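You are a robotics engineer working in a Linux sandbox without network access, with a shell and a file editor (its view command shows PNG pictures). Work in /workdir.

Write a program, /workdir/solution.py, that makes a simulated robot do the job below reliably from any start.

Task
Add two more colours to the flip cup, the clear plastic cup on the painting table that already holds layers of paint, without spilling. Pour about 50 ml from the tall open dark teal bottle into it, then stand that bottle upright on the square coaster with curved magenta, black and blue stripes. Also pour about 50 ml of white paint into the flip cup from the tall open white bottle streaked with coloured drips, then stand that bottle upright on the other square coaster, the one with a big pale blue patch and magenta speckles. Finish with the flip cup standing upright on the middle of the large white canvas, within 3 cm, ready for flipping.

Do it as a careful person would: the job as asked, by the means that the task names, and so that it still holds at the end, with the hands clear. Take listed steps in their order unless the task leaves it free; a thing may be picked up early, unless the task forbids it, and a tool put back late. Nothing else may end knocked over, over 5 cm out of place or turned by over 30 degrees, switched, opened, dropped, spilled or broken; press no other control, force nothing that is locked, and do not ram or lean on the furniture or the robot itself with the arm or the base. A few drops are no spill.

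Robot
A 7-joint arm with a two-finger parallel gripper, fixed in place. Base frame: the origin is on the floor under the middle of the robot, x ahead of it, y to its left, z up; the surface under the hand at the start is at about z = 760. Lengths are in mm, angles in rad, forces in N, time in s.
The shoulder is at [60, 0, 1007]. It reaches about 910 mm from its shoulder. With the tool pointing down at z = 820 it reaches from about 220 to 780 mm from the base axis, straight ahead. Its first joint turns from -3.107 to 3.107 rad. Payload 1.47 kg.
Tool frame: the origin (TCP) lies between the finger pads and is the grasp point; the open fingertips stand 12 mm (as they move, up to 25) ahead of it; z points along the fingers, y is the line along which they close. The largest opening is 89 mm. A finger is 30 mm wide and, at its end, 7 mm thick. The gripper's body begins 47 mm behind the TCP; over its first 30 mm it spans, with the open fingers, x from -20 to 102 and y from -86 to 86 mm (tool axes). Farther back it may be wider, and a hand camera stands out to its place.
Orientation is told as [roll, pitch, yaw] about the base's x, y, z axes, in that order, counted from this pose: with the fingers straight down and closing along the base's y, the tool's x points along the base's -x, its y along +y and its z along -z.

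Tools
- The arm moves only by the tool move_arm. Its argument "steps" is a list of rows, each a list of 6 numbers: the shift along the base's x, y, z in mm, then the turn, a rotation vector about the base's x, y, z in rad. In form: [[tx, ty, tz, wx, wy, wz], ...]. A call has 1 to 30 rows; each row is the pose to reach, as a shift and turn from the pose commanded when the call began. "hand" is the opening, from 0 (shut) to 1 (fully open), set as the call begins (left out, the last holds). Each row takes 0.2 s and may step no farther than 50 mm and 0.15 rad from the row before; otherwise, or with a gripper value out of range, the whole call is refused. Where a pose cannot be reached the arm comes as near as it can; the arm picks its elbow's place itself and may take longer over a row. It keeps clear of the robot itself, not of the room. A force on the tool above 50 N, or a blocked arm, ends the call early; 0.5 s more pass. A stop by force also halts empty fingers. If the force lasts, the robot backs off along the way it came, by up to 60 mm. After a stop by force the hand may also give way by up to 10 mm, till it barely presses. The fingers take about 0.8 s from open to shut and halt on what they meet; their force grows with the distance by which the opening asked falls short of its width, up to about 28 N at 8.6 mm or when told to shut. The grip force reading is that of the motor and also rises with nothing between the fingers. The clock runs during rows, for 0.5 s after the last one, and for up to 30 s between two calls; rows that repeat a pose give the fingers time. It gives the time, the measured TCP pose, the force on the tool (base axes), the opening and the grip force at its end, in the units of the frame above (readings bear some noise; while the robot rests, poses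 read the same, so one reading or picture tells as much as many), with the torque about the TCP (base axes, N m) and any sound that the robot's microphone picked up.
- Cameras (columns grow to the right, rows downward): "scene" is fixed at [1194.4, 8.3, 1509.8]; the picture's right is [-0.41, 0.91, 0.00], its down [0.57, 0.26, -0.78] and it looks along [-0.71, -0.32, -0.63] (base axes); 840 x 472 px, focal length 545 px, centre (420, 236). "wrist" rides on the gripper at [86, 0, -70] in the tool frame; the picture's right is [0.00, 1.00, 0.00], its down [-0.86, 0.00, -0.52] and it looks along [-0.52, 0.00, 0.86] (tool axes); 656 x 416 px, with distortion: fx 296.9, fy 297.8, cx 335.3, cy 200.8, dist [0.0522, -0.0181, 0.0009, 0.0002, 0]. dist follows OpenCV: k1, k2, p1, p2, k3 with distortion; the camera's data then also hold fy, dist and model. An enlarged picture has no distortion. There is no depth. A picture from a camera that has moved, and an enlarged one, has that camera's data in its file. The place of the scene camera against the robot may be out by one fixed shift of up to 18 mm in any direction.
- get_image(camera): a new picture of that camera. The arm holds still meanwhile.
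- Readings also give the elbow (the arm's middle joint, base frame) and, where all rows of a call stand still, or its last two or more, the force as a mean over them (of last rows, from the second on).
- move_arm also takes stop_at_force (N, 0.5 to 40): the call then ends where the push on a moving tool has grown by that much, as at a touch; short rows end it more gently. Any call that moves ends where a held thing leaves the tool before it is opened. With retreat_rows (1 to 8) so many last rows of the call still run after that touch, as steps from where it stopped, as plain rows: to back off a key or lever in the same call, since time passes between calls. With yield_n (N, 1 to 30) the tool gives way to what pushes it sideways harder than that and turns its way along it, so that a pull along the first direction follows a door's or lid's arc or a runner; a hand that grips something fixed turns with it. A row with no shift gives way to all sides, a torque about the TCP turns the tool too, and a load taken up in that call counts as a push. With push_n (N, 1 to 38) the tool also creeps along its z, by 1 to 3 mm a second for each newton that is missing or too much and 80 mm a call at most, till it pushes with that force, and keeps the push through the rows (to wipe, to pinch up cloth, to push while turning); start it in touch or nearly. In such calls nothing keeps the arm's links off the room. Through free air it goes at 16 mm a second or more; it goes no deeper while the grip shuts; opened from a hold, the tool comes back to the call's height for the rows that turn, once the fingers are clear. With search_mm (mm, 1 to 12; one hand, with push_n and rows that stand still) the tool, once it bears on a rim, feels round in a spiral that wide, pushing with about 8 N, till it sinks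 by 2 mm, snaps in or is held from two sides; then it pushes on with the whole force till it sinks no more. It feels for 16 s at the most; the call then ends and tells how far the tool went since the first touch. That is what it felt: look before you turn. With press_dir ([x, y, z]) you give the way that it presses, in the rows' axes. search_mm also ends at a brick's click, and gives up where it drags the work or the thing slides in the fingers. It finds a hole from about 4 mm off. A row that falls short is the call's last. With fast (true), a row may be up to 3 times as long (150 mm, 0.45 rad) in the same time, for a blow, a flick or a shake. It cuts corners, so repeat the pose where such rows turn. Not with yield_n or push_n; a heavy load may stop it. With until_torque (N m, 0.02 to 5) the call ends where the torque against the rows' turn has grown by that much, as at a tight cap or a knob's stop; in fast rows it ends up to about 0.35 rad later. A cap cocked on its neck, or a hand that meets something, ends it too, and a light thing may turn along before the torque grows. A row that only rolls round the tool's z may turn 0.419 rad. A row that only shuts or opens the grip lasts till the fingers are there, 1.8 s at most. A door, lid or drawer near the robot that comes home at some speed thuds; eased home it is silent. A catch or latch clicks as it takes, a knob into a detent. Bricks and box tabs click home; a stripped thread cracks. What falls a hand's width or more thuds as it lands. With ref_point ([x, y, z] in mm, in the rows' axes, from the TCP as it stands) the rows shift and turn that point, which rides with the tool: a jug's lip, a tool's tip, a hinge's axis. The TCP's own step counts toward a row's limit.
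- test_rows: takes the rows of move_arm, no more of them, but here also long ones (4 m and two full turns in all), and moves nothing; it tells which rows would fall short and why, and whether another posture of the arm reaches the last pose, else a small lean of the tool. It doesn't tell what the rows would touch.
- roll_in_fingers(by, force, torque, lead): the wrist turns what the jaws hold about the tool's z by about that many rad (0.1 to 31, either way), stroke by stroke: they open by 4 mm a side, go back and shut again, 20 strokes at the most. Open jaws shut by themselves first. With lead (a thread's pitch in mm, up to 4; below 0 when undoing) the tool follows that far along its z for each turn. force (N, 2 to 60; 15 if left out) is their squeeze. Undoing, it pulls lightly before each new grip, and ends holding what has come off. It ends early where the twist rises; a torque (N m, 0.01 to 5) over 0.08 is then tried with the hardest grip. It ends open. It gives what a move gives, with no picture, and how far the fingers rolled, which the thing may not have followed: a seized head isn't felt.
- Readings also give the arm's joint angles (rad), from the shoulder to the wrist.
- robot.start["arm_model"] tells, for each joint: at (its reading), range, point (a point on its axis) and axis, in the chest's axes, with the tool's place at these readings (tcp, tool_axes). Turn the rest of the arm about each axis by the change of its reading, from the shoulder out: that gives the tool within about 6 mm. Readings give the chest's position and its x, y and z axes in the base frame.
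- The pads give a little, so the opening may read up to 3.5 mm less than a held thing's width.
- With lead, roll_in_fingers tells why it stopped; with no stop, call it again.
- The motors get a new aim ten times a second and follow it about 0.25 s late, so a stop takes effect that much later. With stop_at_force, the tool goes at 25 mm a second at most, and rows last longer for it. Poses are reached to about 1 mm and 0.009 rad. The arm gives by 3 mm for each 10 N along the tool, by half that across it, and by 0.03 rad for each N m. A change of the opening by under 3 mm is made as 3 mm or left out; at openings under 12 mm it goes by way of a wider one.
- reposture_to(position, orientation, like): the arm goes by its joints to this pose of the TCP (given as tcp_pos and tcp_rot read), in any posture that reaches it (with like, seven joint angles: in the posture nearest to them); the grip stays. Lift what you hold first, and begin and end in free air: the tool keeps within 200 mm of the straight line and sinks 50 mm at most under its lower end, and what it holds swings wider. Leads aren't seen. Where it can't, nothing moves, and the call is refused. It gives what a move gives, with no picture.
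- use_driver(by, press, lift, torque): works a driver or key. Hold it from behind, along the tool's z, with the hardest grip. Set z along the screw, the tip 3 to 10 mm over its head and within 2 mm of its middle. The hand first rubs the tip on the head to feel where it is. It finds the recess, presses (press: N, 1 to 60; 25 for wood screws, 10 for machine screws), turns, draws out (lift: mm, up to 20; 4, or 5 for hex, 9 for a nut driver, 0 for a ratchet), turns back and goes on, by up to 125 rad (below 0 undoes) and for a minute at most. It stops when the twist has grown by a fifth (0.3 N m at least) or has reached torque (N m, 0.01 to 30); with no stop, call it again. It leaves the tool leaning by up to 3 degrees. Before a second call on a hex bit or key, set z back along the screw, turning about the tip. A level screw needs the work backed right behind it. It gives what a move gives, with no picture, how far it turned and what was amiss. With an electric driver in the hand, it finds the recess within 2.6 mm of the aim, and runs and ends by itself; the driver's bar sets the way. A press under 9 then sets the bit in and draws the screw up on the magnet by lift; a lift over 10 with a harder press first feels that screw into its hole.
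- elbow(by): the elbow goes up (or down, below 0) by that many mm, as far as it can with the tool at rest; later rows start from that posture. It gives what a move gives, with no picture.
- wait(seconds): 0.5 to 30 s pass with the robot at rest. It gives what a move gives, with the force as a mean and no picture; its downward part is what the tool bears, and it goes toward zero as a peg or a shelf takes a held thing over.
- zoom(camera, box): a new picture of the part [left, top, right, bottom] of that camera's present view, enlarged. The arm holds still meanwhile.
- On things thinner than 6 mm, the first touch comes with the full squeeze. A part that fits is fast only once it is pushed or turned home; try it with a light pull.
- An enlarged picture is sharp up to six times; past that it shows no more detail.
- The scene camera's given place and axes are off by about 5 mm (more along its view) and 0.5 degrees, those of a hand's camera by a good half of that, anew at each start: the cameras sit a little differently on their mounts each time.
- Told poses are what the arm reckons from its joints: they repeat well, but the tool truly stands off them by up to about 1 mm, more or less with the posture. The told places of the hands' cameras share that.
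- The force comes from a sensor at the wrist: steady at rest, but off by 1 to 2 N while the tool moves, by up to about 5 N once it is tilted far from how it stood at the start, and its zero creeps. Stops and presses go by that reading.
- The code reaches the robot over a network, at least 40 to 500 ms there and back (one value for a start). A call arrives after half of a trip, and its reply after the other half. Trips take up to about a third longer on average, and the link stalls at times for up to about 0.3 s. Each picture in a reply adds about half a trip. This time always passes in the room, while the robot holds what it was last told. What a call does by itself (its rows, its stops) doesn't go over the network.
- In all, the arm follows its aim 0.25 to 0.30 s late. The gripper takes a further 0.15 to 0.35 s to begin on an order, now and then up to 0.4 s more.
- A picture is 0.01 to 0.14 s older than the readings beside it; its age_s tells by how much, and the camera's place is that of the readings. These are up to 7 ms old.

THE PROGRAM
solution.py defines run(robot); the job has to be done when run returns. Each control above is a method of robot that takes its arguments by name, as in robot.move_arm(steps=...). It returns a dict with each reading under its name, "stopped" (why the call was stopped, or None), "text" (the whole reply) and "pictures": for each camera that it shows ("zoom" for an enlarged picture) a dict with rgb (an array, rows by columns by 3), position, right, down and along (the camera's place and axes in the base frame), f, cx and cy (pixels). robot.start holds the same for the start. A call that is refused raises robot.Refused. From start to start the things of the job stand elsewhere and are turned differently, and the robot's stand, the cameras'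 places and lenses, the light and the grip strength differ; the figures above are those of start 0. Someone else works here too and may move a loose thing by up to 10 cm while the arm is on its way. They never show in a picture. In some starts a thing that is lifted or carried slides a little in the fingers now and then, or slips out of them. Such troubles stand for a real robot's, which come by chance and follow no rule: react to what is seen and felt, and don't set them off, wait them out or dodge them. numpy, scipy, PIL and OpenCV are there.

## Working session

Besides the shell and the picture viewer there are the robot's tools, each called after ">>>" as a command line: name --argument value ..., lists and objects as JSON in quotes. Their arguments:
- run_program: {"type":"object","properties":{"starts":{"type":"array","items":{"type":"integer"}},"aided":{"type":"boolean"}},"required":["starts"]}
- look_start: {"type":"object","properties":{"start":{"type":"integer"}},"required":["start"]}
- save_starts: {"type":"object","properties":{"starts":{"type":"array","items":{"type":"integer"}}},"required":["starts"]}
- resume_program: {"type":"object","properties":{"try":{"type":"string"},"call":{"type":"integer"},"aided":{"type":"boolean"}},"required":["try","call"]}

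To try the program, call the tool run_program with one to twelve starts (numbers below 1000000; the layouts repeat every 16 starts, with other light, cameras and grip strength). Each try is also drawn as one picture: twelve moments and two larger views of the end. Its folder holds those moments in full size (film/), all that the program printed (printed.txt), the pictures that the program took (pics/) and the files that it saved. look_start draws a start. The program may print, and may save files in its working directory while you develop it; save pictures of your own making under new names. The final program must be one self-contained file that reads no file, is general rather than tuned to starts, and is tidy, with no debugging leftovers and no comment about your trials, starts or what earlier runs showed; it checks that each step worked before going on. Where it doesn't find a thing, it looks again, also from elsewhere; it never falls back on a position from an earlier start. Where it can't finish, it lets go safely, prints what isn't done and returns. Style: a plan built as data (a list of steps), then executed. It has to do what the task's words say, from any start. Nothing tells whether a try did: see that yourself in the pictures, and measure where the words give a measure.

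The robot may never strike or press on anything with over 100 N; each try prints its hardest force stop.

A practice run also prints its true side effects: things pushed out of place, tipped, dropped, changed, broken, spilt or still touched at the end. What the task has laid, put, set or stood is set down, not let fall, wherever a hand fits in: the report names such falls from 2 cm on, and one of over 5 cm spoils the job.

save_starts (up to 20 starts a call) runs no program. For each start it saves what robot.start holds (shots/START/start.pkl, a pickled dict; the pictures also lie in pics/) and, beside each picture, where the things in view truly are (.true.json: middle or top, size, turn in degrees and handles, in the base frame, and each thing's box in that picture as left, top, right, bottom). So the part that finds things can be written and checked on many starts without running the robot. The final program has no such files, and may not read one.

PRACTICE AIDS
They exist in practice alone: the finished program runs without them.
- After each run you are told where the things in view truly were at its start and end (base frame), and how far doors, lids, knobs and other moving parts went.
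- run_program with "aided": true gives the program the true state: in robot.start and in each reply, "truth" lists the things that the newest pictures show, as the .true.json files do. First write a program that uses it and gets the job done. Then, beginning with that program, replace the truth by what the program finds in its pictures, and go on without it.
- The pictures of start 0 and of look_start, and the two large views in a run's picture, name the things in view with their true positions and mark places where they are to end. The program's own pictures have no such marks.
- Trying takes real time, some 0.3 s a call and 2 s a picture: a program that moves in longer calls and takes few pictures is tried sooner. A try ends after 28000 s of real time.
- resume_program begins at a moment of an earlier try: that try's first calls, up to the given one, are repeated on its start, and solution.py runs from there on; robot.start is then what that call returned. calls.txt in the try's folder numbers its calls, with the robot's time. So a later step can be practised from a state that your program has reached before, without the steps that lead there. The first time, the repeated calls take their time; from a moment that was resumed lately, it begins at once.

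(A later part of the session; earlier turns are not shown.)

```bash
cd /workdir; cat build.sh; wc -l src/*; cat src/p0_head.py src/p4_job.py
```

```text
#!/bin/bash
# build.sh [dbg]
cd /workdir; python - "$@" <<'PY'
import sys
parts=['p0_head','p1_motion','p2_camera','p2_relief','p2_vision','p3_drive','p4_job']+sys.argv[1:]
s='\n\n\n'.join(open(f'src/{p}.py').read().strip('\n') for p in parts)+'\n'
open('solution.py','w').write(s); compile(s,'solution.py','exec'); print(len(s.splitlines()),'lines')
PY
    23 src/aid.py
    71 src/dbg.py
    27 src/exp1.py
    38 src/exp2.py
    83 src/exp3.py
    43 src/exp4.py
    24 src/exp5.py
   104 src/p0_head.py
   473 src/p1_motion.py
   138 src/p2_camera.py
    55 src/p2_relief.py
   406 src/p2_vision.py
   122 src/p3_drive.py
   455 src/p4_job.py
  2062 total
"""Pour two paints into the flip cup, stand the bottles on their coasters, stand the cup on the canvas.

Lengths are in mm, angles in rad, forces in N, volumes in ml, all in the robot's base frame.
"""
import contextlib
import itertools
from dataclasses import dataclass, field, replace

import cv2
import numpy as np
from scipy import ndimage, optimize
from scipy.spatial.transform import Rotation, Slerp

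TEAL, WHITE, CUP = "teal bottle", "white bottle", "flip cup"
STRIPED, SPECKLED, CANVAS, CLEARING = "striped coaster", "speckled coaster", "canvas", "clear spot"


@dataclass(frozen=True)
class Step:
    action: str
    thing: str = ""
    goal: str = ""
    amount: float = 0.0

    def remedy(self):
        """The steps that lead up to this one again once it has failed and the hand is empty."""
        steps = [Step("survey"), Step("make room"), Step("pick", self.thing), Step("stand", self.thing, self.goal)]
        return steps[:{"survey": 0, "make room": 1, "pick": 2, "pour": 3, "stand": 3, "inspect": 4}[self.action]]

    def __str__(self):
        words = (self.action, self.amount and f"{self.amount:.0f} ml from", self.thing, self.goal and f"-> {self.goal}")
        return " ".join(word for word in words if word)


PLAN = [
    Step("survey"),
    Step("make room"),
    Step("pick", TEAL),
    Step("pour", TEAL, CUP, 50),
    Step("stand", TEAL, STRIPED),
    Step("pick", WHITE),
    Step("pour", WHITE, CUP, 50),
    Step("stand", WHITE, SPECKLED),
    Step("pick", CUP),
    Step("stand", CUP, CANVAS),
    Step("inspect", TEAL, STRIPED),
    Step("inspect", WHITE, SPECKLED),
    Step("inspect", CUP, CANVAS),
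]

TABLE = 760.0
SAFE_HEIGHT, HUB_HEIGHT = TABLE + 310, TABLE + 450
COASTER_SIDE, COASTER_TOP = 100.0, TABLE + 7
LOOK_TILT, LOOK_LIFT, LAST_TILT = 0.6, 150.0, 1.82
PAINT_WEIGHT = 0.0111
UP = np.array([0.0, 0.0, 1.0])
TOOL_DOWN = np.diag([-1.0, 1.0, -1.0])
CAMERA_ON_TOOL = np.array([86.0, 0.0, -70.0])


class Trouble(Exception):
    """A step did not work."""


@dataclass(frozen=True)
class Vessel:
    """A round thing: its outline and its rim as (height, radius), and where it is gripped.

    Its marks are half circles (height, radius, 1 on the near side or -1 on the far one,
    1 where edges run along it or -1 where streaks cross it).
    A bottle's paint reaches its lip at the brim tilt less a share for its weight.
    """
    outline: tuple
    rim: tuple
    grip_height: float
    grip_short: float
    marks: tuple = ()
    brim_tilt: float = 0.0

    @property
    def height(self):
        return self.outline[-1][0]

    @property
    def mouth(self):
        return self.outline[-1][1]

    def radius(self, height):
        return np.interp(height, *zip(*self.outline))


VESSELS = {
    TEAL: Vessel(((0, 40), (195, 40), (225, 22), (245, 22)), (244.5, 20.2), 160, 8,
                 ((238, 22, 1, 1), (197, 40, 1, 1), (197, 40, -1, 1)), 1.745),
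    WHITE: Vessel(((0, 40), (195, 40), (228, 15), (245, 15)), (244.5, 13.5), 160, 8,
                  ((238.5, 15.3, 1, 1), (234.5, 15.3, 1, 1), (222, 21, 1, -1), (209, 30, 1, -1), (197, 40, -1, 1)), 1.82),
    CUP: Vessel(((0, 29), (120, 44), (124, 46.5)), (122.5, 45.5), 68, 14),
}


def cup_volume(level):
    """How much paint fills the cup to a level."""
    low, high = VESSELS[CUP].radius(0), VESSELS[CUP].radius(level)
    return np.pi / 3000 * level * (low ** 2 + low * high + high ** 2)

# ---------------------------------------------------------------- the job

STATIONS = ([(390, 1330, 1.12, np.radians(-60 + 24 * k), 0.55 * (-1) ** k) for k in range(6)]
            + [(650, 1310, 0.85, np.radians(55 - 22 * k), -0.45 * (-1) ** k) for k in range(6)])
OFF_CENTRE = {STRIPED: 18.0, SPECKLED: 18.0, CANVAS: 20.0, CLEARING: np.inf}
MOVED, MOST_SETBACKS = 15.0, 8


@dataclass
class Load:
    """What the hand holds, and the pose that it was taken from."""
    hold: Hold
    grip: Grip
    origin: np.ndarray
    width: float
    weight: float = 0.0


class Job:
    """The actions of the plan, and what is known about the table."""

    def __init__(self, robot):
        self.driver = Driver(robot)
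        self.eyes = Eyes(robot, self.driver.tool())
        self.arm = Arm(robot.start)
        self.planner = Planner(self.arm)
        self.layout, self.stands, self.clearings = None, {}, None
        self.load, self.poured = None, {TEAL: 0.0, WHITE: 0.0}

    # moving

    def move(self, poses, grip, **pace):
        self.driver.go(*grip.tool(np.reshape(poses, (-1, 6))), **pace)

    def pose(self):
        return self.load.grip.pose(*self.driver.aim)

    def carry(self, route):
        self.move(legs(route, (10,) * (len(route) - 1)), self.load.grip)

    def plan(self, step, later):
        """A way to do a step that leaves a way to do the next ones with the same vessel."""
        steps = [step, *itertools.takewhile(lambda other: other.action in ("pour", "stand"), later)]
        places = {CUP: self.layout.places[CUP], **{name: stand.pose[:3] for name, stand in self.stands.items()}}
        grip = self.load.grip if self.load else Grip.usual(step.thing)
        return self.planner.plan([(each.action, places.get(each.goal)) for each in steps],
                                 self.driver.q, grip.pose(*self.driver.aim), grip, self.layout)

    def rise(self):
        """Takes the empty hand straight up, then high over the table."""
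        if self.driver.aim[0][2] < SAFE_HEIGHT - 5:
            self.driver.shift((SAFE_HEIGHT - self.driver.aim[0][2]) * UP)
        if self.driver.aim[0][2] < HUB_HEIGHT - 40:
            self.driver.shift(self.planner.rise(self.driver.q, *self.driver.aim) - self.driver.aim[0])

    def travel(self, q):
        """Takes the empty hand over the table to a posture; tells whether the arm found a way."""
        for _ in range(3):
            way = self.planner.transit(self.driver.q, q)
            if all(map(self.driver.reposture, *self.arm.forward(way)[:2], way)):
                return True
        return False

    # looking

    def look_from(self, radius, height, pitch, outward, yaw):
        """Two raw views side by side from high over the table."""
        outward = min(outward, bearing(self.arm.post - self.arm.shoulder[:2]) - 0.3)
        place = np.append(self.arm.shoulder[:2], height) + radius * heading(outward)
        if not self.travel(self.planner.lookout(self.driver.q, place, outward + yaw, pitch)):
            raise Trouble("the arm found no way to where it would look from")
        first, (position, axes) = self.eyes.raw(), self.driver.aim
        sides = np.array([50, -50])[:, None] * axes[:, 1]
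        postures, reached = self.arm.follow(np.tile(self.driver.q, (2, 1)), position + sides, np.array([axes, axes]))
        self.driver.shift(sides[np.where(reached, self.planner.aloft_cost(postures), np.inf).argmin()])
        return [first, self.eyes.raw()]

    def sight(self, view, open_to=None):
        """A view less what the held vessel hides."""
        open_to = np.ones(view.image.shape[:2], np.float32) if open_to is None else open_to
        if self.load:
            position, axes = self.driver.aim
            frame = axes @ self.load.grip.axes.T
            open_to = without_vessel(open_to, view.within(position - frame @ self.load.grip.offset, frame), self.load.grip.name)
        return Sight(view, open_to)

    def wrist_sight(self):
        """A new view from the hand, which also tells how what it holds has slid in the fingers."""
        view = self.eyes.wrist()
        if self.load:
            if self.driver.width < self.load.width - 8:
                raise Trouble(f"the {self.load.grip.name} has left the fingers")
            self.load.grip = self.load.hold.measure(self.eyes.in_hand(view))
        return self.sight(view, self.eyes.past_fingers)

    def past_vessels(self, sight):
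        """A sight less what the standing vessels hide."""
        open_to = sight.open_to
        for name in self.standing():
            open_to = without_vessel(open_to, sight.view.within(self.layout.places[name], np.eye(3)), name)
        return Sight(sight.view, open_to)

    def standing(self):
        return [name for name in VESSELS if not self.load or name != self.load.grip.name]

    def find(self, name, sights):
        score, foot = find_again(name, sights, self.layout, 0.08)
        if score < SEEN:
            raise Trouble(f"the {name} is not seen standing where it should")
        self.layout.places[name] = foot
        return foot

    def glance(self, names):
        """Looks from afar whether someone has moved any of these vessels."""
        for name in names:
            last = self.layout.places[name]
            sight = self.sight(self.eyes.scene(last + 0.8 * VESSELS[name].height * UP))
            score, foot = find_again(name, [sight], self.layout, 0.2)
            if score > SEEN + 0.1 and apart_by(foot, last) > MOVED:
                self.layout.places[name] = foot

    def follow(self, goal, sights):
        """The middle of a stand, as these sights and the scene camera show it."""
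        stand = self.stands[goal]
        stand.follow([self.past_vessels(sight) for sight in (*sights, self.sight(self.eyes.scene(stand.pose[:3])))])
        return stand.pose[:3]

    def verify(self, step, sights):
        off = apart_by(self.find(step.thing, sights), self.follow(step.goal, sights))
        if off > OFF_CENTRE[step.goal]:
            raise Trouble(f"the {step.thing} stands {off:.0f} mm off the middle of the {step.goal}")

    def learn(self, survey):
        """Takes in what a survey shows; tells what it lacks."""
        places = {}
        for name in VESSELS:
            score, foot = find_again(name, survey.sights, self.layout, 0.08) if self.layout else (0.0, None)
            foot = foot if score > SEEN else survey.vessel(name, places.values())
            if foot is not None:
                places[name] = foot
        if not self.layout:
            found = {**survey.coasters(), CANVAS: survey.canvas()}
            self.stands.update({name: stand for name, stand in found.items() if stand})
        missing = [name for name in (*VESSELS, STRIPED, SPECKLED, CANVAS) if name not in {**places, **self.stands}]
        if not missing:
            flat = {name: self.stands[name].pose[:3] for name in (STRIPED, SPECKLED)}
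            self.layout = Layout(survey.clutter({**flat, **places}, self.stands[CANVAS], self.arm), places)
            self.planner.aloft.known = self.layout
            self.clearings = survey.clearings()
        return missing

    # gripping

    def approach(self, route, grip):
        """Brings the open hand around a vessel, looking as it goes; backs out if the vessel turns out to be elsewhere."""
        hub, above, before, pose = route
        stops = [above, *legs([above, before], (int((above[2] - before[2]) / 70) + 1,)), grip.backed_off(pose, 50)]
        shift, gone = np.zeros(6), [hub]
        for stop in stops:
            self.move(stop + shift, grip)
            gone.append(stop + shift)
            shift[:3] = self.find(grip.name, [self.wrist_sight()]) - pose[:3]
            if np.linalg.norm(shift) > MOVED:
                self.move(gone[::-1], grip)
                return False
        self.move([stops[-1] + shift, pose + shift], grip, step=10)
        return True

    def close(self, name):
        """Shuts the fingers on a bottle, or little by little on the thin cup."""
        for width in (79, 76, 73, 70, 67) if name == CUP else (0,):
            self.driver.hand(width, 5 if width else 8)
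            if self.driver.reading["grasp_force"] > 9 and max(66, width + 1) < self.driver.width < 84:
                return
        self.release()
        raise Trouble(f"the fingers did not close on the {name}")

    def take(self, grip):
        """Grips the vessel between the fingers and lifts it a little; leaves it standing if it slides at that."""
        empty = self.driver.weigh(1)
        self.close(grip.name)
        hold = Hold(grip, self.eyes.in_hand(self.eyes.wrist()))
        self.load = Load(hold, grip, grip.pose(*self.driver.aim), self.driver.width)
        self.move(raised(self.load.origin, 20), grip, step=8)
        self.load.weight = self.driver.weigh(1) - empty
        self.wrist_sight()
        if hold.slide > 10:
            self.move(self.load.origin, self.load.grip, step=4)
            self.release()
        return self.load is not None

    def lower(self):
        """Lowers the held vessel till it meets something, and meets it again at the same height."""
        (position, axes), touched = self.driver.aim, np.inf
        for _ in range(5):
            if not self.driver.glide((position - 45 * UP)[None], axes[None], step=3, stop_at_force=2):
                break
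            if touched - self.driver.aim[0][2] < 1.5:
                return
            touched = self.driver.aim[0][2]
        raise Trouble(f"nothing was felt under the {self.load.grip.name}")

    def release(self):
        """Opens the hand and draws it back."""
        if self.load:
            self.layout.places[self.load.grip.name] = self.standing_place()
        self.load = None
        self.driver.hand(Driver.OPEN)
        self.driver.shift(-80 * self.driver.aim[1][:, 2])

    def standing_place(self):
        """Where the held vessel's foot is, at the height of the surface nearest to it."""
        foot = self.pose()[:3]
        tops = np.array([TABLE] + [stand.pose[2] for stand in self.stands.values() if apart_by(stand.pose, foot) < 150])
        return np.append(foot[:2], tops[np.abs(tops - foot[2]).argmin()])

    def let_go(self):
        """Puts what is held back where it came from, and takes the hand clear."""
        if self.load and self.driver.width > self.load.width - 8:
            pose, origin = self.pose(), self.load.origin
            try:
                route = self.planner.plan([("stand", origin[:3])], self.driver.q, pose, self.load.grip, self.layout)["to stand"]
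            except Trouble:
                origin[3] = pose[3] + (origin[3] - pose[3] + np.pi) % (2 * np.pi) - np.pi
                route = [pose, raised(pose, max(0, SAFE_HEIGHT - 35 - pose[2])), raised(origin, 275), raised(origin, 25)]
            with contextlib.suppress(Trouble):
                self.carry(route)
            with contextlib.suppress(Trouble):
                self.lower()
        if self.load:
            self.release()
        self.rise()

    # the actions

    def survey(self, _step, _later):
        self.rise()
        views, missing = [], ["table"]
        for fan in (1.0, -1.4):
            for radius, height, pitch, offset, yaw in STATIONS:
                outward = bearing(self.eyes.whole_scene.hit(UP, TABLE) - self.arm.shoulder) + fan * offset
                with contextlib.suppress(Trouble):
                    views += self.look_from(radius, height, pitch, outward, yaw)
            if len(views) >= len(STATIONS):
                missing = self.learn(Survey(self.eyes.calibrate(views), self.eyes.past_fingers))
            if not missing:
                return
        raise Trouble("not found: " + ", ".join(missing))

    def make_room(self, _step, later):
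        """Further steps that shift the cup, if there would be too little room to pour into it where it stands."""
        bottles = {pour.thing: self.stands[stand.goal].pose[:3] for pour, stand in zip(later, later[1:]) if pour.action == "pour"}
        cup = self.layout.places[CUP]
        here = self.planner.cramping(cup, bottles, self.layout)
        if here < 7 or any(step.goal == CLEARING for step in later):
            return []
        taken = [self.layout.places[TEAL], self.layout.places[WHITE], self.stands[STRIPED].pose, self.stands[SPECKLED].pose]
        spots = self.clearings[np.min([apart_by(self.clearings, place) for place in taken], 0) > 125]
        spots = peaks(spots, -apart_by(spots, cup), 45, 24)
        costs = [self.planner.cramping(spot, bottles, self.layout) + apart_by(spot, cup) / 250 for spot in spots]
        if min(costs, default=np.inf) >= here - 1:
            return []
        self.stands[CLEARING] = Stand(np.append(spots[np.argmin(costs)], 0))
        return [Step("pick", CUP), Step("stand", CUP, CLEARING)]

    def pick(self, step, later):
        grip = Grip.usual(step.thing)
        for _ in range(6):
            self.rise()
            self.glance(self.standing())
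            way = self.plan(step, later)
            if (self.travel(way["q"]) and self.planner.confirms(self.driver.q, way["pick"], grip, self.layout)
                    and self.approach(way["pick"], grip) and self.take(grip)):
                return
        raise Trouble(f"the hand did not get hold of the {step.thing}")

    def pour(self, step, later):
        for _ in range(5):
            self.wrist_sight()
            self.glance(self.standing())
            way = self.plan(step, later)
            self.carry(way["to cup"])
            if Pouring(self, way["pour"]).run(step.amount):
                return
        raise Trouble(f"the {CUP} did not stay under the {step.thing}")

    def stand(self, step, _later):
        for _ in range(5):
            sight = self.wrist_sight()
            self.glance(self.standing())
            spot = self.follow(step.goal, [sight]).copy()
            way = self.plan(step, [])
            route = way["to stand"]
            for part in (route[:-1], route[-2:]):
                self.carry(part)
                if apart_by(self.follow(step.goal, [self.wrist_sight()]), spot) > 6:
                    break
            else:
                break
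        else:
            raise Trouble(f"the {step.goal} did not stay in place")
        self.move(route[-1], self.load.grip)
        self.lower()
        self.release()
        sights = [self.wrist_sight()]
        self.driver.shift(way["leave"][2, :3] - way["leave"][1, :3])
        self.verify(step, sights + [self.wrist_sight()])

    def inspect(self, step, _later):
        self.rise()
        place = self.layout.places[step.thing]
        radius = np.clip(apart_by(place, self.arm.shoulder) - 150, 390, 650)
        views = self.look_from(radius, 1310, 0.85, bearing(place - self.arm.shoulder), 0.0)
        self.verify(step, [self.sight(view.corrected(self.eyes.errors["wrist"]), self.eyes.past_fingers) for view in views])


def trend(times, values, expected):
    """The slope of a few noisy readings, drawn toward the expected one where they span little time."""
    spread = np.subtract(times, np.mean(times))
    return (spread @ values + 0.2 * expected) / (spread @ spread + 0.2)


class Pouring:
    """Tips the held bottle over the cup. The flow is followed by the bottle's weight, the result read off the cup."""

    NUDGE, BACK, TILT_PER_NEWTON = 0.016, 0.12, 0.042
    SHORTFALL, MOST_SLIDE = 7.0, 28.0

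    def __init__(self, job, style):
        self.job, self.driver, self.load, self.style = job, job.driver, job.load, style
        self.name, self.cup = job.load.grip.name, job.layout.places[CUP]
        self.angle = VESSELS[self.name].brim_tilt - self.TILT_PER_NEWTON * max(self.load.weight, 4.3) - 0.08
        self.rate = 0.0

    def tilt(self):
        return np.arccos(np.clip(self.driver.aim[1][2] @ self.load.grip.axes[2], -1, 1))

    def tools(self, tilts):
        return self.load.grip.tool(pouring_poses(VESSELS[self.name], self.cup, self.style, np.asarray(tilts)))

    def tip(self, tilt):
        self.driver.go(*self.tools(np.linspace(self.tilt(), tilt, 20)))

    def nudge(self, tilts):
        stopped = self.driver.send(*self.tools(tilts))
        if stopped:
            raise Trouble(f"the {self.name} was held up while pouring: {stopped}")

    def cup_moved(self):
        return apart_by(self.job.layout.places[CUP], self.cup) > MOVED

    def level_at(self, view, foot):
        return paint_level([self.job.sight(self.job.eyes.close_up("wrist", view, foot + 85 * UP))], foot)

    def look(self):
        """Finds the cup again from the hand and tells how much it holds; NaN if that does not show."""
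        job, last = self.job, self.job.layout.places[CUP]
        self.tip(LOOK_TILT)
        self.driver.weigh(3)
        sight = job.wrist_sight()
        score, level, foot = self.level_at(sight.view, last)
        if score < 0.35:
            elsewhere = self.level_at(sight.view, find_paint(sight, last)[2])
            score, level, foot = elsewhere if elsewhere[0] > 0.35 else (score, level, foot)
        if score < 0.18:
            job.find(CUP, [sight, job.sight(job.eyes.scene(last + 100 * UP))])
            return np.nan
        job.layout.places[CUP] = foot
        return cup_volume(level)

    def cut_off(self, seconds):
        """Stays at the pouring tilt for so long, then tips back to stop the flow."""
        self.nudge([self.angle] * int(max(0, seconds) / 0.2 + 0.5) + [self.angle - self.BACK])
        self.driver.weigh(2)

    def dose(self, wanted, rough):
        """Tips the bottle on in small steps till paint runs, and back as it has lost the wanted amount; gives that loss.

        The force reading jumps whenever the arm moves, so only its change at rest counts, and the rates of flow
        before and after a step stand in for the time between. That is unsure for a slow flow, so a rough dose ends early.
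        """
        if wanted < 3.5 * self.rate:
            self.cut_off(0.2 + wanted / self.rate)
            return wanted
        self.nudge(np.linspace(self.tilt(), self.angle, 4)[1:])
        lost, since = 0.0, self.driver.clock - 0.6
        while self.angle < LAST_TILT:
            times, amounts, before = [], [], self.rate
            while len(times) < 3 or times[-1] - times[0] < 2.2 or self.rate > 1.2:
                period = -self.driver.clock
                amounts.append(-self.driver.weigh(0.5) / PAINT_WEIGHT)
                times.append(self.driver.clock)
                period += times[-1]
                span = int(4 / period) + 2
                first, self.rate = (trend(times[part], amounts[part], before) for part in (slice(span), slice(-span, None)))
                now = lost + (before + first) / 2 * (times[0] - since) + amounts[-1] - amounts[0]
                spare = (wanted - now - rough * 70 / max(self.rate, 4)) / max(self.rate, 1) - period - 0.15
                if spare < period:
                    self.cut_off(spare)
                    return now + self.rate * (period + 0.15 + max(0, spare))
            lost, since = now if now > 8 else max(0, now - 1), times[-1]
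            self.angle += self.NUDGE
            self.nudge([self.angle])
        return lost

    def run(self, amount):
        """Pours what is still to be poured and brings the bottle upright; tells whether the cup stayed for it."""
        poured = self.job.poured
        try:
            held = self.look()
            for attempt in range(5):
                if poured[self.name] > amount - self.SHORTFALL:
                    return True
                if self.cup_moved():
                    return False
                if self.load.hold.slide > self.MOST_SLIDE:
                    raise Trouble(f"the {self.name} has slid far in the fingers")
                self.cup = self.job.layout.places[CUP]
                self.tip(self.angle - self.BACK)
                self.job.wrist_sight()
                self.job.glance([CUP])
                if self.cup_moved():
                    return False
                felt = self.dose(amount - poured[self.name], rough=not attempt)
                poured[self.name] += felt
                before, held = held, self.look()
                if np.isfinite(held - before):
                    poured[self.name] += held - before - felt
                self.angle = min(LAST_TILT - self.NUDGE, self.angle + (amount - poured[self.name]) / 2000)
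            if poured[self.name] > amount - 2 * self.SHORTFALL:
                return True
            raise Trouble(f"only {poured[self.name]:.0f} ml came out of the {self.name}")
        finally:
            self.tip(0.0)


def run(robot):
    job, todo, setbacks = Job(robot), list(PLAN), 0
    while todo and setbacks < MOST_SETBACKS:
        step = todo[0]
        try:
            todo[:1] = getattr(job, step.action.replace(" ", "_"))(step, todo[1:]) or []
            print(f"done: {step}")
        except (Trouble, robot.Refused) as trouble:
            print(f"failed: {step}: {trouble}")
            setbacks += 1
            todo[:0] = step.remedy()
            try:
                job.let_go()
            except (Trouble, robot.Refused) as more_trouble:
                print(f"could not let go and get clear: {more_trouble}")
                break
    if todo:
        print("not done:", "; ".join(str(step) for step in todo))
```

```bash
cd /workdir; cat src/p2_vision.py; cat t24.py; cat ed.py
```

```text
# ---------------------------------------------------------------- outlines in pictures

SEEN = 0.3
CIRCLE = heading(np.linspace(0, 2 * np.pi, 60, endpoint=False))
SQUARE = np.concatenate([np.array([(0.5, t, 0) for t in np.linspace(-0.47, 0.47, 15)]) @ turn(k * np.pi / 2 * UP).T
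                         for k in range(4)])


class Sight:
    """A view, the part of it that nothing known hides, and its edges, blurred and sharp."""

    def __init__(self, view, open_to=None):
        self.view = view
        self.open_to = np.ones(view.image.shape[:2], np.float32) if open_to is None else open_to
        self.edges = [self.edge_field(sigma) for sigma in (2.0, 1.0)]

    def edge_field(self, sigma):
        """For each pixel the direction of the edge through it as a doubled angle, long where the edge is clear."""
        image = blur(np.log(self.view.image + 20), sigma)
        gx, gy = (cv2.Sobel(image, cv2.CV_32F, *order, scale=sigma / 8) for order in ((1, 0), (0, 1)))
        xx, yy, xy = ((a * b).mean(2) for a, b in ((gx, gx), (gy, gy), (gx, gy)))
        strength = np.sqrt(xx + yy) + 1e-6
        scale = self.open_to / (strength * (strength + 0.02))
        return np.dstack([(yy - xx) * scale, -2 * xy * scale])

    def shows(self, points):
        return self.view.sample(self.open_to, points) > 0.99

    def along_edges(self, outlines, sharp):
        """For each point of closed lines, how well the line runs along an edge there."""
        pixels = self.view.project(outlines)
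        tangent = (np.roll(pixels, -1, -2) - np.roll(pixels, 1, -2)) @ (1, 1j)
        doubled = (tangent / (np.abs(tangent) + 1e-9)) ** 2
        found = self.view.sample(self.edges[sharp], outlines)
        return found[..., 0] * doubled.real + found[..., 1] * doubled.imag

    def paint_edge(self, centres, radii):
        """For each point of level circles, how much darker it is just inside than anywhere just outside."""
        pixel = max(0.5, np.linalg.norm(centres[0] - self.view.position) / self.view.focal[0])
        red = np.log(self.view.image[..., 0] + 15)
        inside, *outside = (self.view.sample(red, centres[:, None] + (radii + k * pixel)[:, None, None] * CIRCLE)
                            for k in (-1, 1, 2.4, 3.8))
        return np.clip(np.min(outside, 0) - inside, 0, 0.8)


def pooled(sights, outlines, measure):
    """The mean of a measure over those points of each outline that are in view; lower where few are."""
    total, seen = np.zeros((2, len(outlines)))
    for sight in sights:
        near = sight.shows(outlines[:, ::10]).any(1)
        if near.any():
            shown = sight.shows(outlines[near])
            total[near] += (measure(sight, near) * shown).mean(1)
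            seen[near] += shown.mean(1)
    return total / np.maximum(seen, 0.35 + 0.1 * len(sights))


def outline_score(sights, outlines, sharp):
    return pooled(sights, outlines, lambda sight, near: sight.along_edges(outlines[near], sharp))


def lattice(*axes):
    """All combinations of steps, each axis given as (reach, step)."""
    steps = [np.arange(-reach, reach + step / 2, step) for reach, step in axes]
    return np.stack(np.meshgrid(*steps, indexing="ij"), -1).reshape(-1, len(axes))


def around(point, reach, step):
    return point + lattice((reach, step), (reach, step), (0, 1))


def peaks(places, scores, apart, count):
    """The best places that lie apart from each other."""
    scores, found = scores.copy(), []
    while len(found) < count and np.isfinite(scores).any():
        found.append(places[scores.argmax()])
        scores[apart_by(places, found[-1]) < apart] = -np.inf
    return found


# ---------------------------------------------------------------- the vessels

def rim_of(name):
    height, radius = VESSELS[name].rim
    return radius * CIRCLE + height * UP


def paint_level(sights, foot):
    """How clearly the edge of the paint shows in a cup that stands about there, how high it is, and the cup's foot."""
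    centre = foot + 75 * UP
    for reach, step, span, rung in ((3, 1, 32, 1.6), (1, 0.25, 2.4, 0.4), (0.2, 0.1, 0.6, 0.1)):
        centres = centre + lattice((reach, step), (reach, step), (span, rung))
        radii = VESSELS[CUP].radius(centres[:, 2] - foot[2])
        scores = pooled(sights, centres[:, None] + radii[:, None, None] * CIRCLE,
                        lambda sight, near: sight.paint_edge(centres[near], radii[near]))
        centre = centres[scores.argmax()]
    return scores.max(), centre[2] - foot[2], np.append(centre[:2], foot[2])


def find_paint(sight, foot):
    """The paint level of a cup within reach of a place, found without its rim, which glare may hide."""
    centres = foot + 73 * UP + lattice((110, 2.5), (110, 2.5), (15, 6))
    scores = outline_score([sight], centres[:, None] + VESSELS[CUP].radius(centres[:, 2, None, None] - foot[2]) * CIRCLE, False)
    feet = [foot] + [np.append(centre[:2], foot[2]) for centre in peaks(centres, scores, 4, 8)]
    return max((paint_level([sight], foot) for foot in feet), key=lambda found: found[0])


def like_flip_cup(sights, foot):
    """From 0 to 1, how far a cup there lets the light table show through its wall and holds paint."""
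    wall = foot + (VESSELS[CUP].radius(108) * CIRCLE + 108 * UP)[None]
    light = [sight.view.sample(sight.view.image, wall)[sight.shows(wall), 1] / np.percentile(sight.view.image[::8, ::8], 80)
             for sight in sights]
    clear = np.clip((np.percentile(np.concatenate(light + [[0]]), 60) - 0.35) / 0.2, 0, 1)
    return clear * min(1, 0.3 + 3 * paint_level(sights, foot)[0])


def marks_score(name, sights, feet):
    """How well the ribs, the streaks and the shoulder of a bottle show at each place."""
    height, radius, side, sense = np.array(VESSELS[name].marks).T[..., None]
    total, seen = np.zeros((2, len(feet)))
    for sight in sights:
        half = heading(bearing(sight.view.position - feet[0]) + np.linspace(-1.3, 1.3, 24))
        arcs = feet[:, None] + ((radius * side)[..., None] * half + height[..., None] * UP).reshape(-1, 3)
        shown = sight.shows(arcs)
        total += (sight.along_edges(arcs, True) * shown * np.repeat(sense, len(half))).mean(1)
        seen += shown.mean(1)
    return total / np.maximum(seen, 0.5)


def vessel_score(name, sights, feet):
    score = np.maximum(0, outline_score(sights, feet[:, None] + rim_of(name), True))
    return np.sqrt(score * np.maximum(0, marks_score(name, sights, feet))) if VESSELS[name].marks else score


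def find_vessel(name, sights, feet):
    """Where among the given places a vessel most likely stands, as (score, foot)."""
    found = [(0.0, None)]
    for foot in peaks(feet, outline_score(sights, feet[:, None] + rim_of(name), False), 9, 8):
        for reach, step in ((4, 1), (0.75, 0.25)):
            near = around(foot, reach, step)
            scores = vessel_score(name, sights, near)
            foot = near[scores.argmax()]
        found.append((scores.max() * (like_flip_cup(sights, foot) if name == CUP else 1), foot))
    return max(found, key=lambda pair: pair[0])


def find_again(name, sights, layout, margin):
    """Where a vessel is now, as (score, foot); a new place has to fit better than its last one by a margin."""
    last = layout.places[name]
    feet = around(last, 125, 2.5)
    feet = feet[(layout.gap(feet + 100 * UP, name) > 15) & (apart_by(feet, last) > 8)]
    here, there = find_vessel(name, sights, around(last, 3, 1.5)), find_vessel(name, sights, feet)
    return there if there[0] > here[0] + margin else here


def without_vessel(open_to, view, name):
    """The open part of a view, told in a vessel's frame, less what the vessel hides."""
    vessel, hidden = VESSELS[name], np.zeros(open_to.shape, np.uint8)
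    rings = np.array([(radius + 3) * CIRCLE + height * UP for height, radius in vessel.outline])
    pixels = view.project(rings).astype(np.int32)
    for pair in zip(pixels, pixels[1:]):
        cv2.fillConvexPoly(hidden, cv2.convexHull(np.concatenate(pair)), 1)
    return open_to * (hidden == 0)


class Hold:
    """How the top of a vessel looks as it is gripped, for telling later how it has slid and swung in the fingers.

    Its views are told in the tool's frame.
    """

    def __init__(self, grip, view):
        vessel = VESSELS[grip.name]
        height, radius = vessel.rim
        bands = [(radius + out) * CIRCLE + height * UP for out in np.arange(-2, 1.6, 0.7)]
        if grip.name != CUP:
            near_side = heading(np.pi + np.linspace(-1.2, 1.2, 24))
            bands += [vessel.radius(h) * near_side + h * UP for h in np.arange(height - 45, height, 2.5)]
        points = (np.concatenate(bands) - grip.offset) @ grip.axes
        pattern = self.edges_at(view, points[None])[0]
        clearest = np.argsort(-np.linalg.norm(pattern, axis=1))[:360:2]
        self.grip, self.points, self.pattern, self.shift = grip, points[clearest], pattern[clearest], np.zeros(2)

    @property
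    def slide(self):
        return -self.shift[0]

    @staticmethod
    def edges_at(view, points):
        sight = Sight(view.shrunk(4))
        return sight.view.sample(sight.edges[True], points)

    def measure(self, view):
        """The grip as it now is; a change counts only if it fits clearly better than none."""
        changes = lattice((15, 0.6), (0.32, 0.008)) - (12, 0)
        tries = self.shift + changes
        swings = turn(tries[:, 1:] * (0, 1, 0))
        slides = tries[:, :1] * (swings @ self.grip.axes[2])
        found = self.edges_at(view, place_points(slides, swings, self.points))
        scores = (found * self.pattern).sum((1, 2)) / (self.pattern ** 2).sum()
        best = (scores - np.abs(changes) @ (0.008, 0.4)).argmax()
        self.shift, axes = tries[best], self.grip.axes @ swings[best].T
        return Grip(self.grip.name, self.grip.offset - axes @ slides[best], axes)


# ---------------------------------------------------------------- the coasters and the canvas

def on_squares(poses, points):
    """Points of a level thing at each of its poses, given as (x, y, z, turn)."""
    return place_points(poses[:, :3], turn(poses[:, 3:] * UP), points)


def shades(image):
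    """Brightness and two colour differences, on a scale that the strength of the light only shifts."""
    red, green, blue = np.moveaxis(np.log(image + 15), -1, 0)
    return np.stack([0.3 * green, red - green, blue - green], -1)


class Stand:
    """A flat place that a vessel is to stand on, at a pose (x, y, z, turn)."""

    SURE = 0.6

    def __init__(self, pose):
        self.pose = pose

    def fit(self, _sights):
        """A function that scores poses against the sights; a spot on the table has nothing to be known by."""
        return lambda poses: np.zeros(len(poses))

    def search(self, fit, shift, spin):
        """The best score and pose within a shift and a turn, each given as (reach, step)."""
        pose = self.pose
        for shift, spin in ((shift, spin), ((4, 1), (0.08, 0.02))):
            poses = pose + lattice(shift, shift, (0, 1), spin)
            scores = np.concatenate([fit(part) for part in np.array_split(poses, len(poses) // 1000 + 1)])
            pose = poses[scores.argmax()]
        return scores.max(), pose

    def follow(self, sights):
        """Takes a new pose if the sights show the thing clearly somewhere else."""
        fit = self.fit(sights)
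        (here, _), (there, pose) = self.search(fit, (2, 2), (0, 1)), self.search(fit, (120, 5), (0.6, 0.12))
        if there > max(self.SURE, here + 0.1):
            self.pose = pose


class Canvas(Stand):
    """It is known again by its edges."""

    def __init__(self, corners):
        super().__init__(np.append(corners.mean(0), 0))
        self.corners = corners - self.pose[:3]

    def fit(self, sights):
        edge = legs([*self.corners, self.corners[0]], (20,) * 4)
        coarse = [Sight(sight.view.shrunk(2)) for sight in sights]
        return lambda poses: outline_score(coarse, on_squares(poses, edge), False)


class Coaster(Stand):
    """It is known again by its painted pattern."""

    SURE, SPOTS = 0.85, lattice((45, 7.5), (45, 7.5), (0, 1))

    def __init__(self, pose, image, sheet):
        super().__init__(pose)
        self.pattern = sheet.read(shades(blur(image, 2.5 / sheet.cell)), on_squares(pose[None], self.SPOTS))[0]

    def fit(self, sights):
        sheet = Sheet.around(self.pose, 220, 2.0)
        points = sheet.points(COASTER_TOP)
        layers = [(shades(blur(sight.view.sample(sight.view.image, points), 1.2)), grow(sight.shows(points), -2))
                  for sight in sights]
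        return lambda poses: np.max([self.likeness(*layer, sheet, poses) for layer in layers], 0)

    def likeness(self, image, shown, sheet, poses):
        """How well the pattern fits at each pose, less where little of it shows."""
        points = on_squares(poses, self.SPOTS)
        weights = sheet.read(shown, points)[..., None]
        count = weights.sum(1, keepdims=True) + 1e-3
        x, y = ((v - (v * weights).sum(1, keepdims=True) / count) * weights
                for v in (sheet.read(image, points), self.pattern))
        alike = (x * y).sum((1, 2)) / np.sqrt((x * x).sum((1, 2)) * (y * y).sum((1, 2)) + 1e-3)
        return alike * np.minimum(1, 2 * count.ravel() / len(self.SPOTS)) ** 0.5


def tints(image, bare):
    """How much redder and how much bluer than the bare table a picture from above is."""
    return np.moveaxis(shades(blur(image * (image[bare].mean() / np.median(image[bare], 0)), 0.8)), -1, 0)[1:]


def find_coasters(sights, image, sheet, bare):
    """The flat squares painted in magenta and pale blue; the speckled one is blue in the middle, the other not."""
    red, blue = tints(image, bare)
    magenta = np.clip(np.minimum(red, blue) / 0.12, 0, 1) * bare
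    pale_blue = np.clip((np.minimum(0, blue) - red) / 0.10, 0, 1) * bare
    both = np.sqrt(blur(magenta, 25 / sheet.cell) * blur(pale_blue, 25 / sheet.cell))
    painted, bluer = blur(np.maximum(magenta, pale_blue), 6 / sheet.cell), blur(pale_blue - magenta, 14 / sheet.cell)
    found = []
    for place in peaks(sheet.points(COASTER_TOP)[::3, ::3].reshape(-1, 3), both[::3, ::3].ravel(), 80, 6):
        pose = np.append(place, 0)
        for sharp, shift, spin in ((False, (28, 4), (0.8, 0.1)), (True, (3, 0.75), (0.075, 0.025))):
            near = pose + lattice(shift, shift, (0, 1), spin)
            inside = sheet.read(painted, on_squares(near, 0.8 * COASTER_SIDE * SQUARE)).mean(-1)
            scores = outline_score(sights, on_squares(near, COASTER_SIDE * SQUARE), sharp) * inside
            pose = near[scores.argmax()]
        found.append((scores.max() * np.sqrt(sheet.read(both, pose)), pose))
    coasters = {}
    for score, pose in sorted(found, key=lambda pair: -pair[0]):
        name = SPECKLED if sheet.read(bluer, pose) > 0 else STRIPED
        if score > 0.06 and name not in coasters and all(apart_by(pose, c.pose) > 90 for c in coasters.values()):
            coasters[name] = Coaster(pose, image, sheet)
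    return coasters


def white_face(image, cell, raised_there):
    """The brightest large plain patch of a picture from above, with its duller parts where they are known raised."""
    whiteness = image.min(2)
    plain = ndimage.minimum_filter(ndimage.median_filter(whiteness, 3), int(100 / cell))
    middle = ndimage.minimum_filter(plain, int(120 / cell)).argmax()
    white = whiteness > np.where(raised_there, 0.62, 0.86) * ndimage.maximum_filter(plain, int(240 / cell)).flat[middle]
    labels, _ = ndimage.label(grow(grow(ndimage.binary_fill_holes(white), -int(30 / cell)), int(30 / cell)))
    return labels == labels.flat[middle]


def find_canvas(sights, clouds, surfaces, sheet):
    """The corners of the top of the large, raised, white rectangle, or None."""
    patch = white_face(mosaic(sights, clouds, sheet, TABLE + 100), sheet.cell, False)
    points = np.concatenate([cloud.image[::4, ::4].reshape(-1, 3) for cloud in clouds])
    points = points[(points[:, 2] > TABLE + 10) & (points[:, 2] < TABLE + 150)]
    points = points[sheet.read(patch, points)]
    if len(points) < 200:
        return None
    top = np.median(points[:, 2])
    fine = Sheet.around(sheet.points(top)[patch].mean(0), 440, 4.0)
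    level = grow(grow(np.abs(surfaces + TABLE - top) < 14, 4), -4)
    face = white_face(mosaic(sights, clouds, fine, top), fine.cell, sheet.read(level, fine.points(top)))
    hull = cv2.convexHull(np.argwhere(face).astype(np.float32))
    box = cv2.minAreaRect(hull)
    if cv2.contourArea(hull) < 0.92 * np.prod(box[1]) or not 200 < min(box[1]) * fine.cell < 700:
        return None
    return fine.at(cv2.boxPoints(box), top)


class Survey:
    """What pairs of views from above show of the table."""

    def __init__(self, views, open_to):
        self.sights = [Sight(view, open_to) for view in views[::2]]
        self.clouds = [stereo(a, b, open_to) for a, b in zip(views[::2], views[1::2])]
        self.middle = np.mean([view.position for view in views], 0)
        self.sheet = Sheet.around(self.middle, 850, Clutter.CELL)
        self.surfaces, self.unseen = relief(self.clouds, self.sheet)
        self.fine = Sheet.around(self.middle, 700, 2.0)
        self.image = mosaic(self.sights, self.clouds, self.fine, COASTER_TOP)
        flat = grow(grow(self.surfaces >= 0, 5), -5) & (np.maximum(self.surfaces, self.unseen) < 30)
        self.bare = self.sheet.read(flat, self.fine.points(TABLE)) & (self.image.min(2) > 0)

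    def vessel(self, name, others):
        """Where a vessel stands on the table, away from the other ones, or None."""
        if name == CUP:
            likely = (self.surfaces >= 40) & (self.surfaces <= 130)
            likely = grow(likely & ~grow(grow(likely, -6), 7), 1)
        else:
            likely = grow((self.surfaces >= 170) & (self.surfaces <= 260), 1)
            likely = grow(grow(likely, -3), 1)
        for place in others:
            likely &= apart_by(self.sheet.points(TABLE), place) > 60
        if not likely.any():
            return None
        feet = around(self.sheet.points(TABLE)[likely][:, None], 3.3, 3.3).reshape(-1, 3)
        score, foot = find_vessel(name, self.sights, feet)
        return foot if score > SEEN else None

    def clearings(self):
        """Spots with nothing but the light table around them, not even a wooden stick."""
        red, blue = tints(self.image, self.bare)
        wood = grow(grow((red > 0.08) & (blue < -0.08), -2), 3)
        light = blur(self.image.mean(2), 12) > 0.55 * np.median(self.image[self.bare])
        low = self.sheet.read(self.surfaces < 20, self.fine.points(TABLE))
        spots = grow(self.bare & low, -28) & ~grow(wood, 20) & light
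        return self.fine.points(TABLE)[::10, ::10][spots[::10, ::10]]

    def coasters(self):
        return find_coasters(self.sights, self.image, self.fine, self.bare) if self.bare.any() else {}

    def canvas(self):
        corners = find_canvas(self.sights, self.clouds, self.surfaces, self.sheet)
        return None if corners is None else Canvas(corners)

    def clutter(self, places, canvas, arm):
        """All that stands or may stand on the table, but for the job's vessels and the robot."""
        heights, points = np.maximum(self.surfaces, self.unseen), self.sheet.points(TABLE)
        corners = on_squares(canvas.pose[None], canvas.corners)[0]
        cells = np.round((corners[:, 1::-1] - self.sheet.corner[::-1]) / self.sheet.cell).astype(np.int32)
        face = cv2.fillConvexPoly(np.zeros(self.sheet.shape, np.uint8), cells, 1) > 0
        heights = np.where(face, np.maximum(canvas.pose[2] - TABLE, self.unseen * ~grow(face, -2)), heights)
        for name, place in places.items():
            distance, floor = apart_by(points, place), max(0, place[2] - COASTER_TOP)
            reach = {TEAL: 54, WHITE: 54, CUP: 62}.get(name, 50)
            tall = (distance < 68) & (heights > 180) & (name in (TEAL, WHITE))
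            heights = np.where((distance < reach) | tall, floor, heights)
        heights[apart_by(points, arm.shoulder) < 165] = 0
        return Clutter(self.sheet.corner, heights)
exec(open('t23.py').read().split("if __name__")[0])
import re,sys
class Hold3(Hold):
    W=(0.008,0.012,0.4)
    def __init__(s,g,v):
        super().__init__(g,v); s.shift=np.zeros(3); s.lever=VESSELS[g.name].rim[0]-g.offset[2]
    def frames(s,shifts):
        swings=turn(shifts[:,2:]*(0,1,0)); return swings,(swings@(shifts[:,:1]*s.grip.axes[2]+shifts[:,1:2]*s.grip.axes[0])[...,None])[...,0]
    def measure(s,view):
        sight=Sight(view.shrunk(4)); best=s.shift; 
        for edges,steps in ((0,((18,1.5),(30,1.5),(0.4,0.08))),(1,((2,0.4),(2,0.4),(0.08,0.01)))):
            ch=lattice(*steps)-((14,0,0) if not edges else 0); ch[:,1]+=s.lever*ch[:,2]; tries=best+ch
            sw,sl=s.frames(tries); found=sight.view.sample(sight.edges[edges],place_points(sl,sw,s.points))
            raw=(found*s.pattern).sum((1,2))/(s.pattern**2).sum(); sc=raw-np.abs(tries-s.shift)@s.W; i=sc.argmax(); best=tries[i]
        s.score=raw[i]; s.shift=best; axes=s.grip.axes@sw[i].T
        return Grip(s.grip.name,s.grip.offset-axes@sl[i],axes)
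def seqs(d):
    out=[]; name=None
    for l in open(d+'/log.txt'):
        m=re.match(r'\s*([\d.]+) p(\d+) (.*)',l)
        if not m: continue
        k=int(m[2]); r=m[3]
        if r.startswith("plan ['pick'"): name=TEAL if 'teal' in r else WHITE if 'white' in r else CUP
        if r.startswith('closed'): out.append([name,k+1,[],None])
        if r.startswith('hold'): out[-1][2].append((k,r[5:]))
        if r.startswith('lowered') : out[-1][3]=r
    return out
if __name__=='__main__':
  ims=[]
  for d in sys.argv[1:]:
    for name,k0,ks,low in seqs(d):
        g=Grip.usual(name); v0=inhand(d,k0); H=Hold3(g,v0); print(d[-2:],name,low); 
        for k,r in ks:
            v=inhand(d,k); t=time.process_time(); g2=H.measure(v); print('   ',k,r,'|',H.shift,'%.2f %.1fs'%(H.score,time.process_time()-t))
        if abs(H.shift[0])>5 or abs(H.shift[2])>.1:
            im=np.ascontiguousarray(v.image.astype(np.uint8)); draw(v,g2,(255,0,0),im); ims.append(im)
  save(cv2.resize(grid(ims,3),None,fx=.8,fy=.8,interpolation=cv2.INTER_AREA),'pics/f4.png')
def edit(p):
    global s,path
    path='/workdir/src/'+p+'.py'; s=open(path).read()
def sub(a,b,cnt=1):
    global s
    assert s.count(a)>=1,a
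    s=s.replace(a,b,cnt); open(path,'w').write(s)
def between(a,b): i=s.index(a); return s[i:s.index(b,i)]
```

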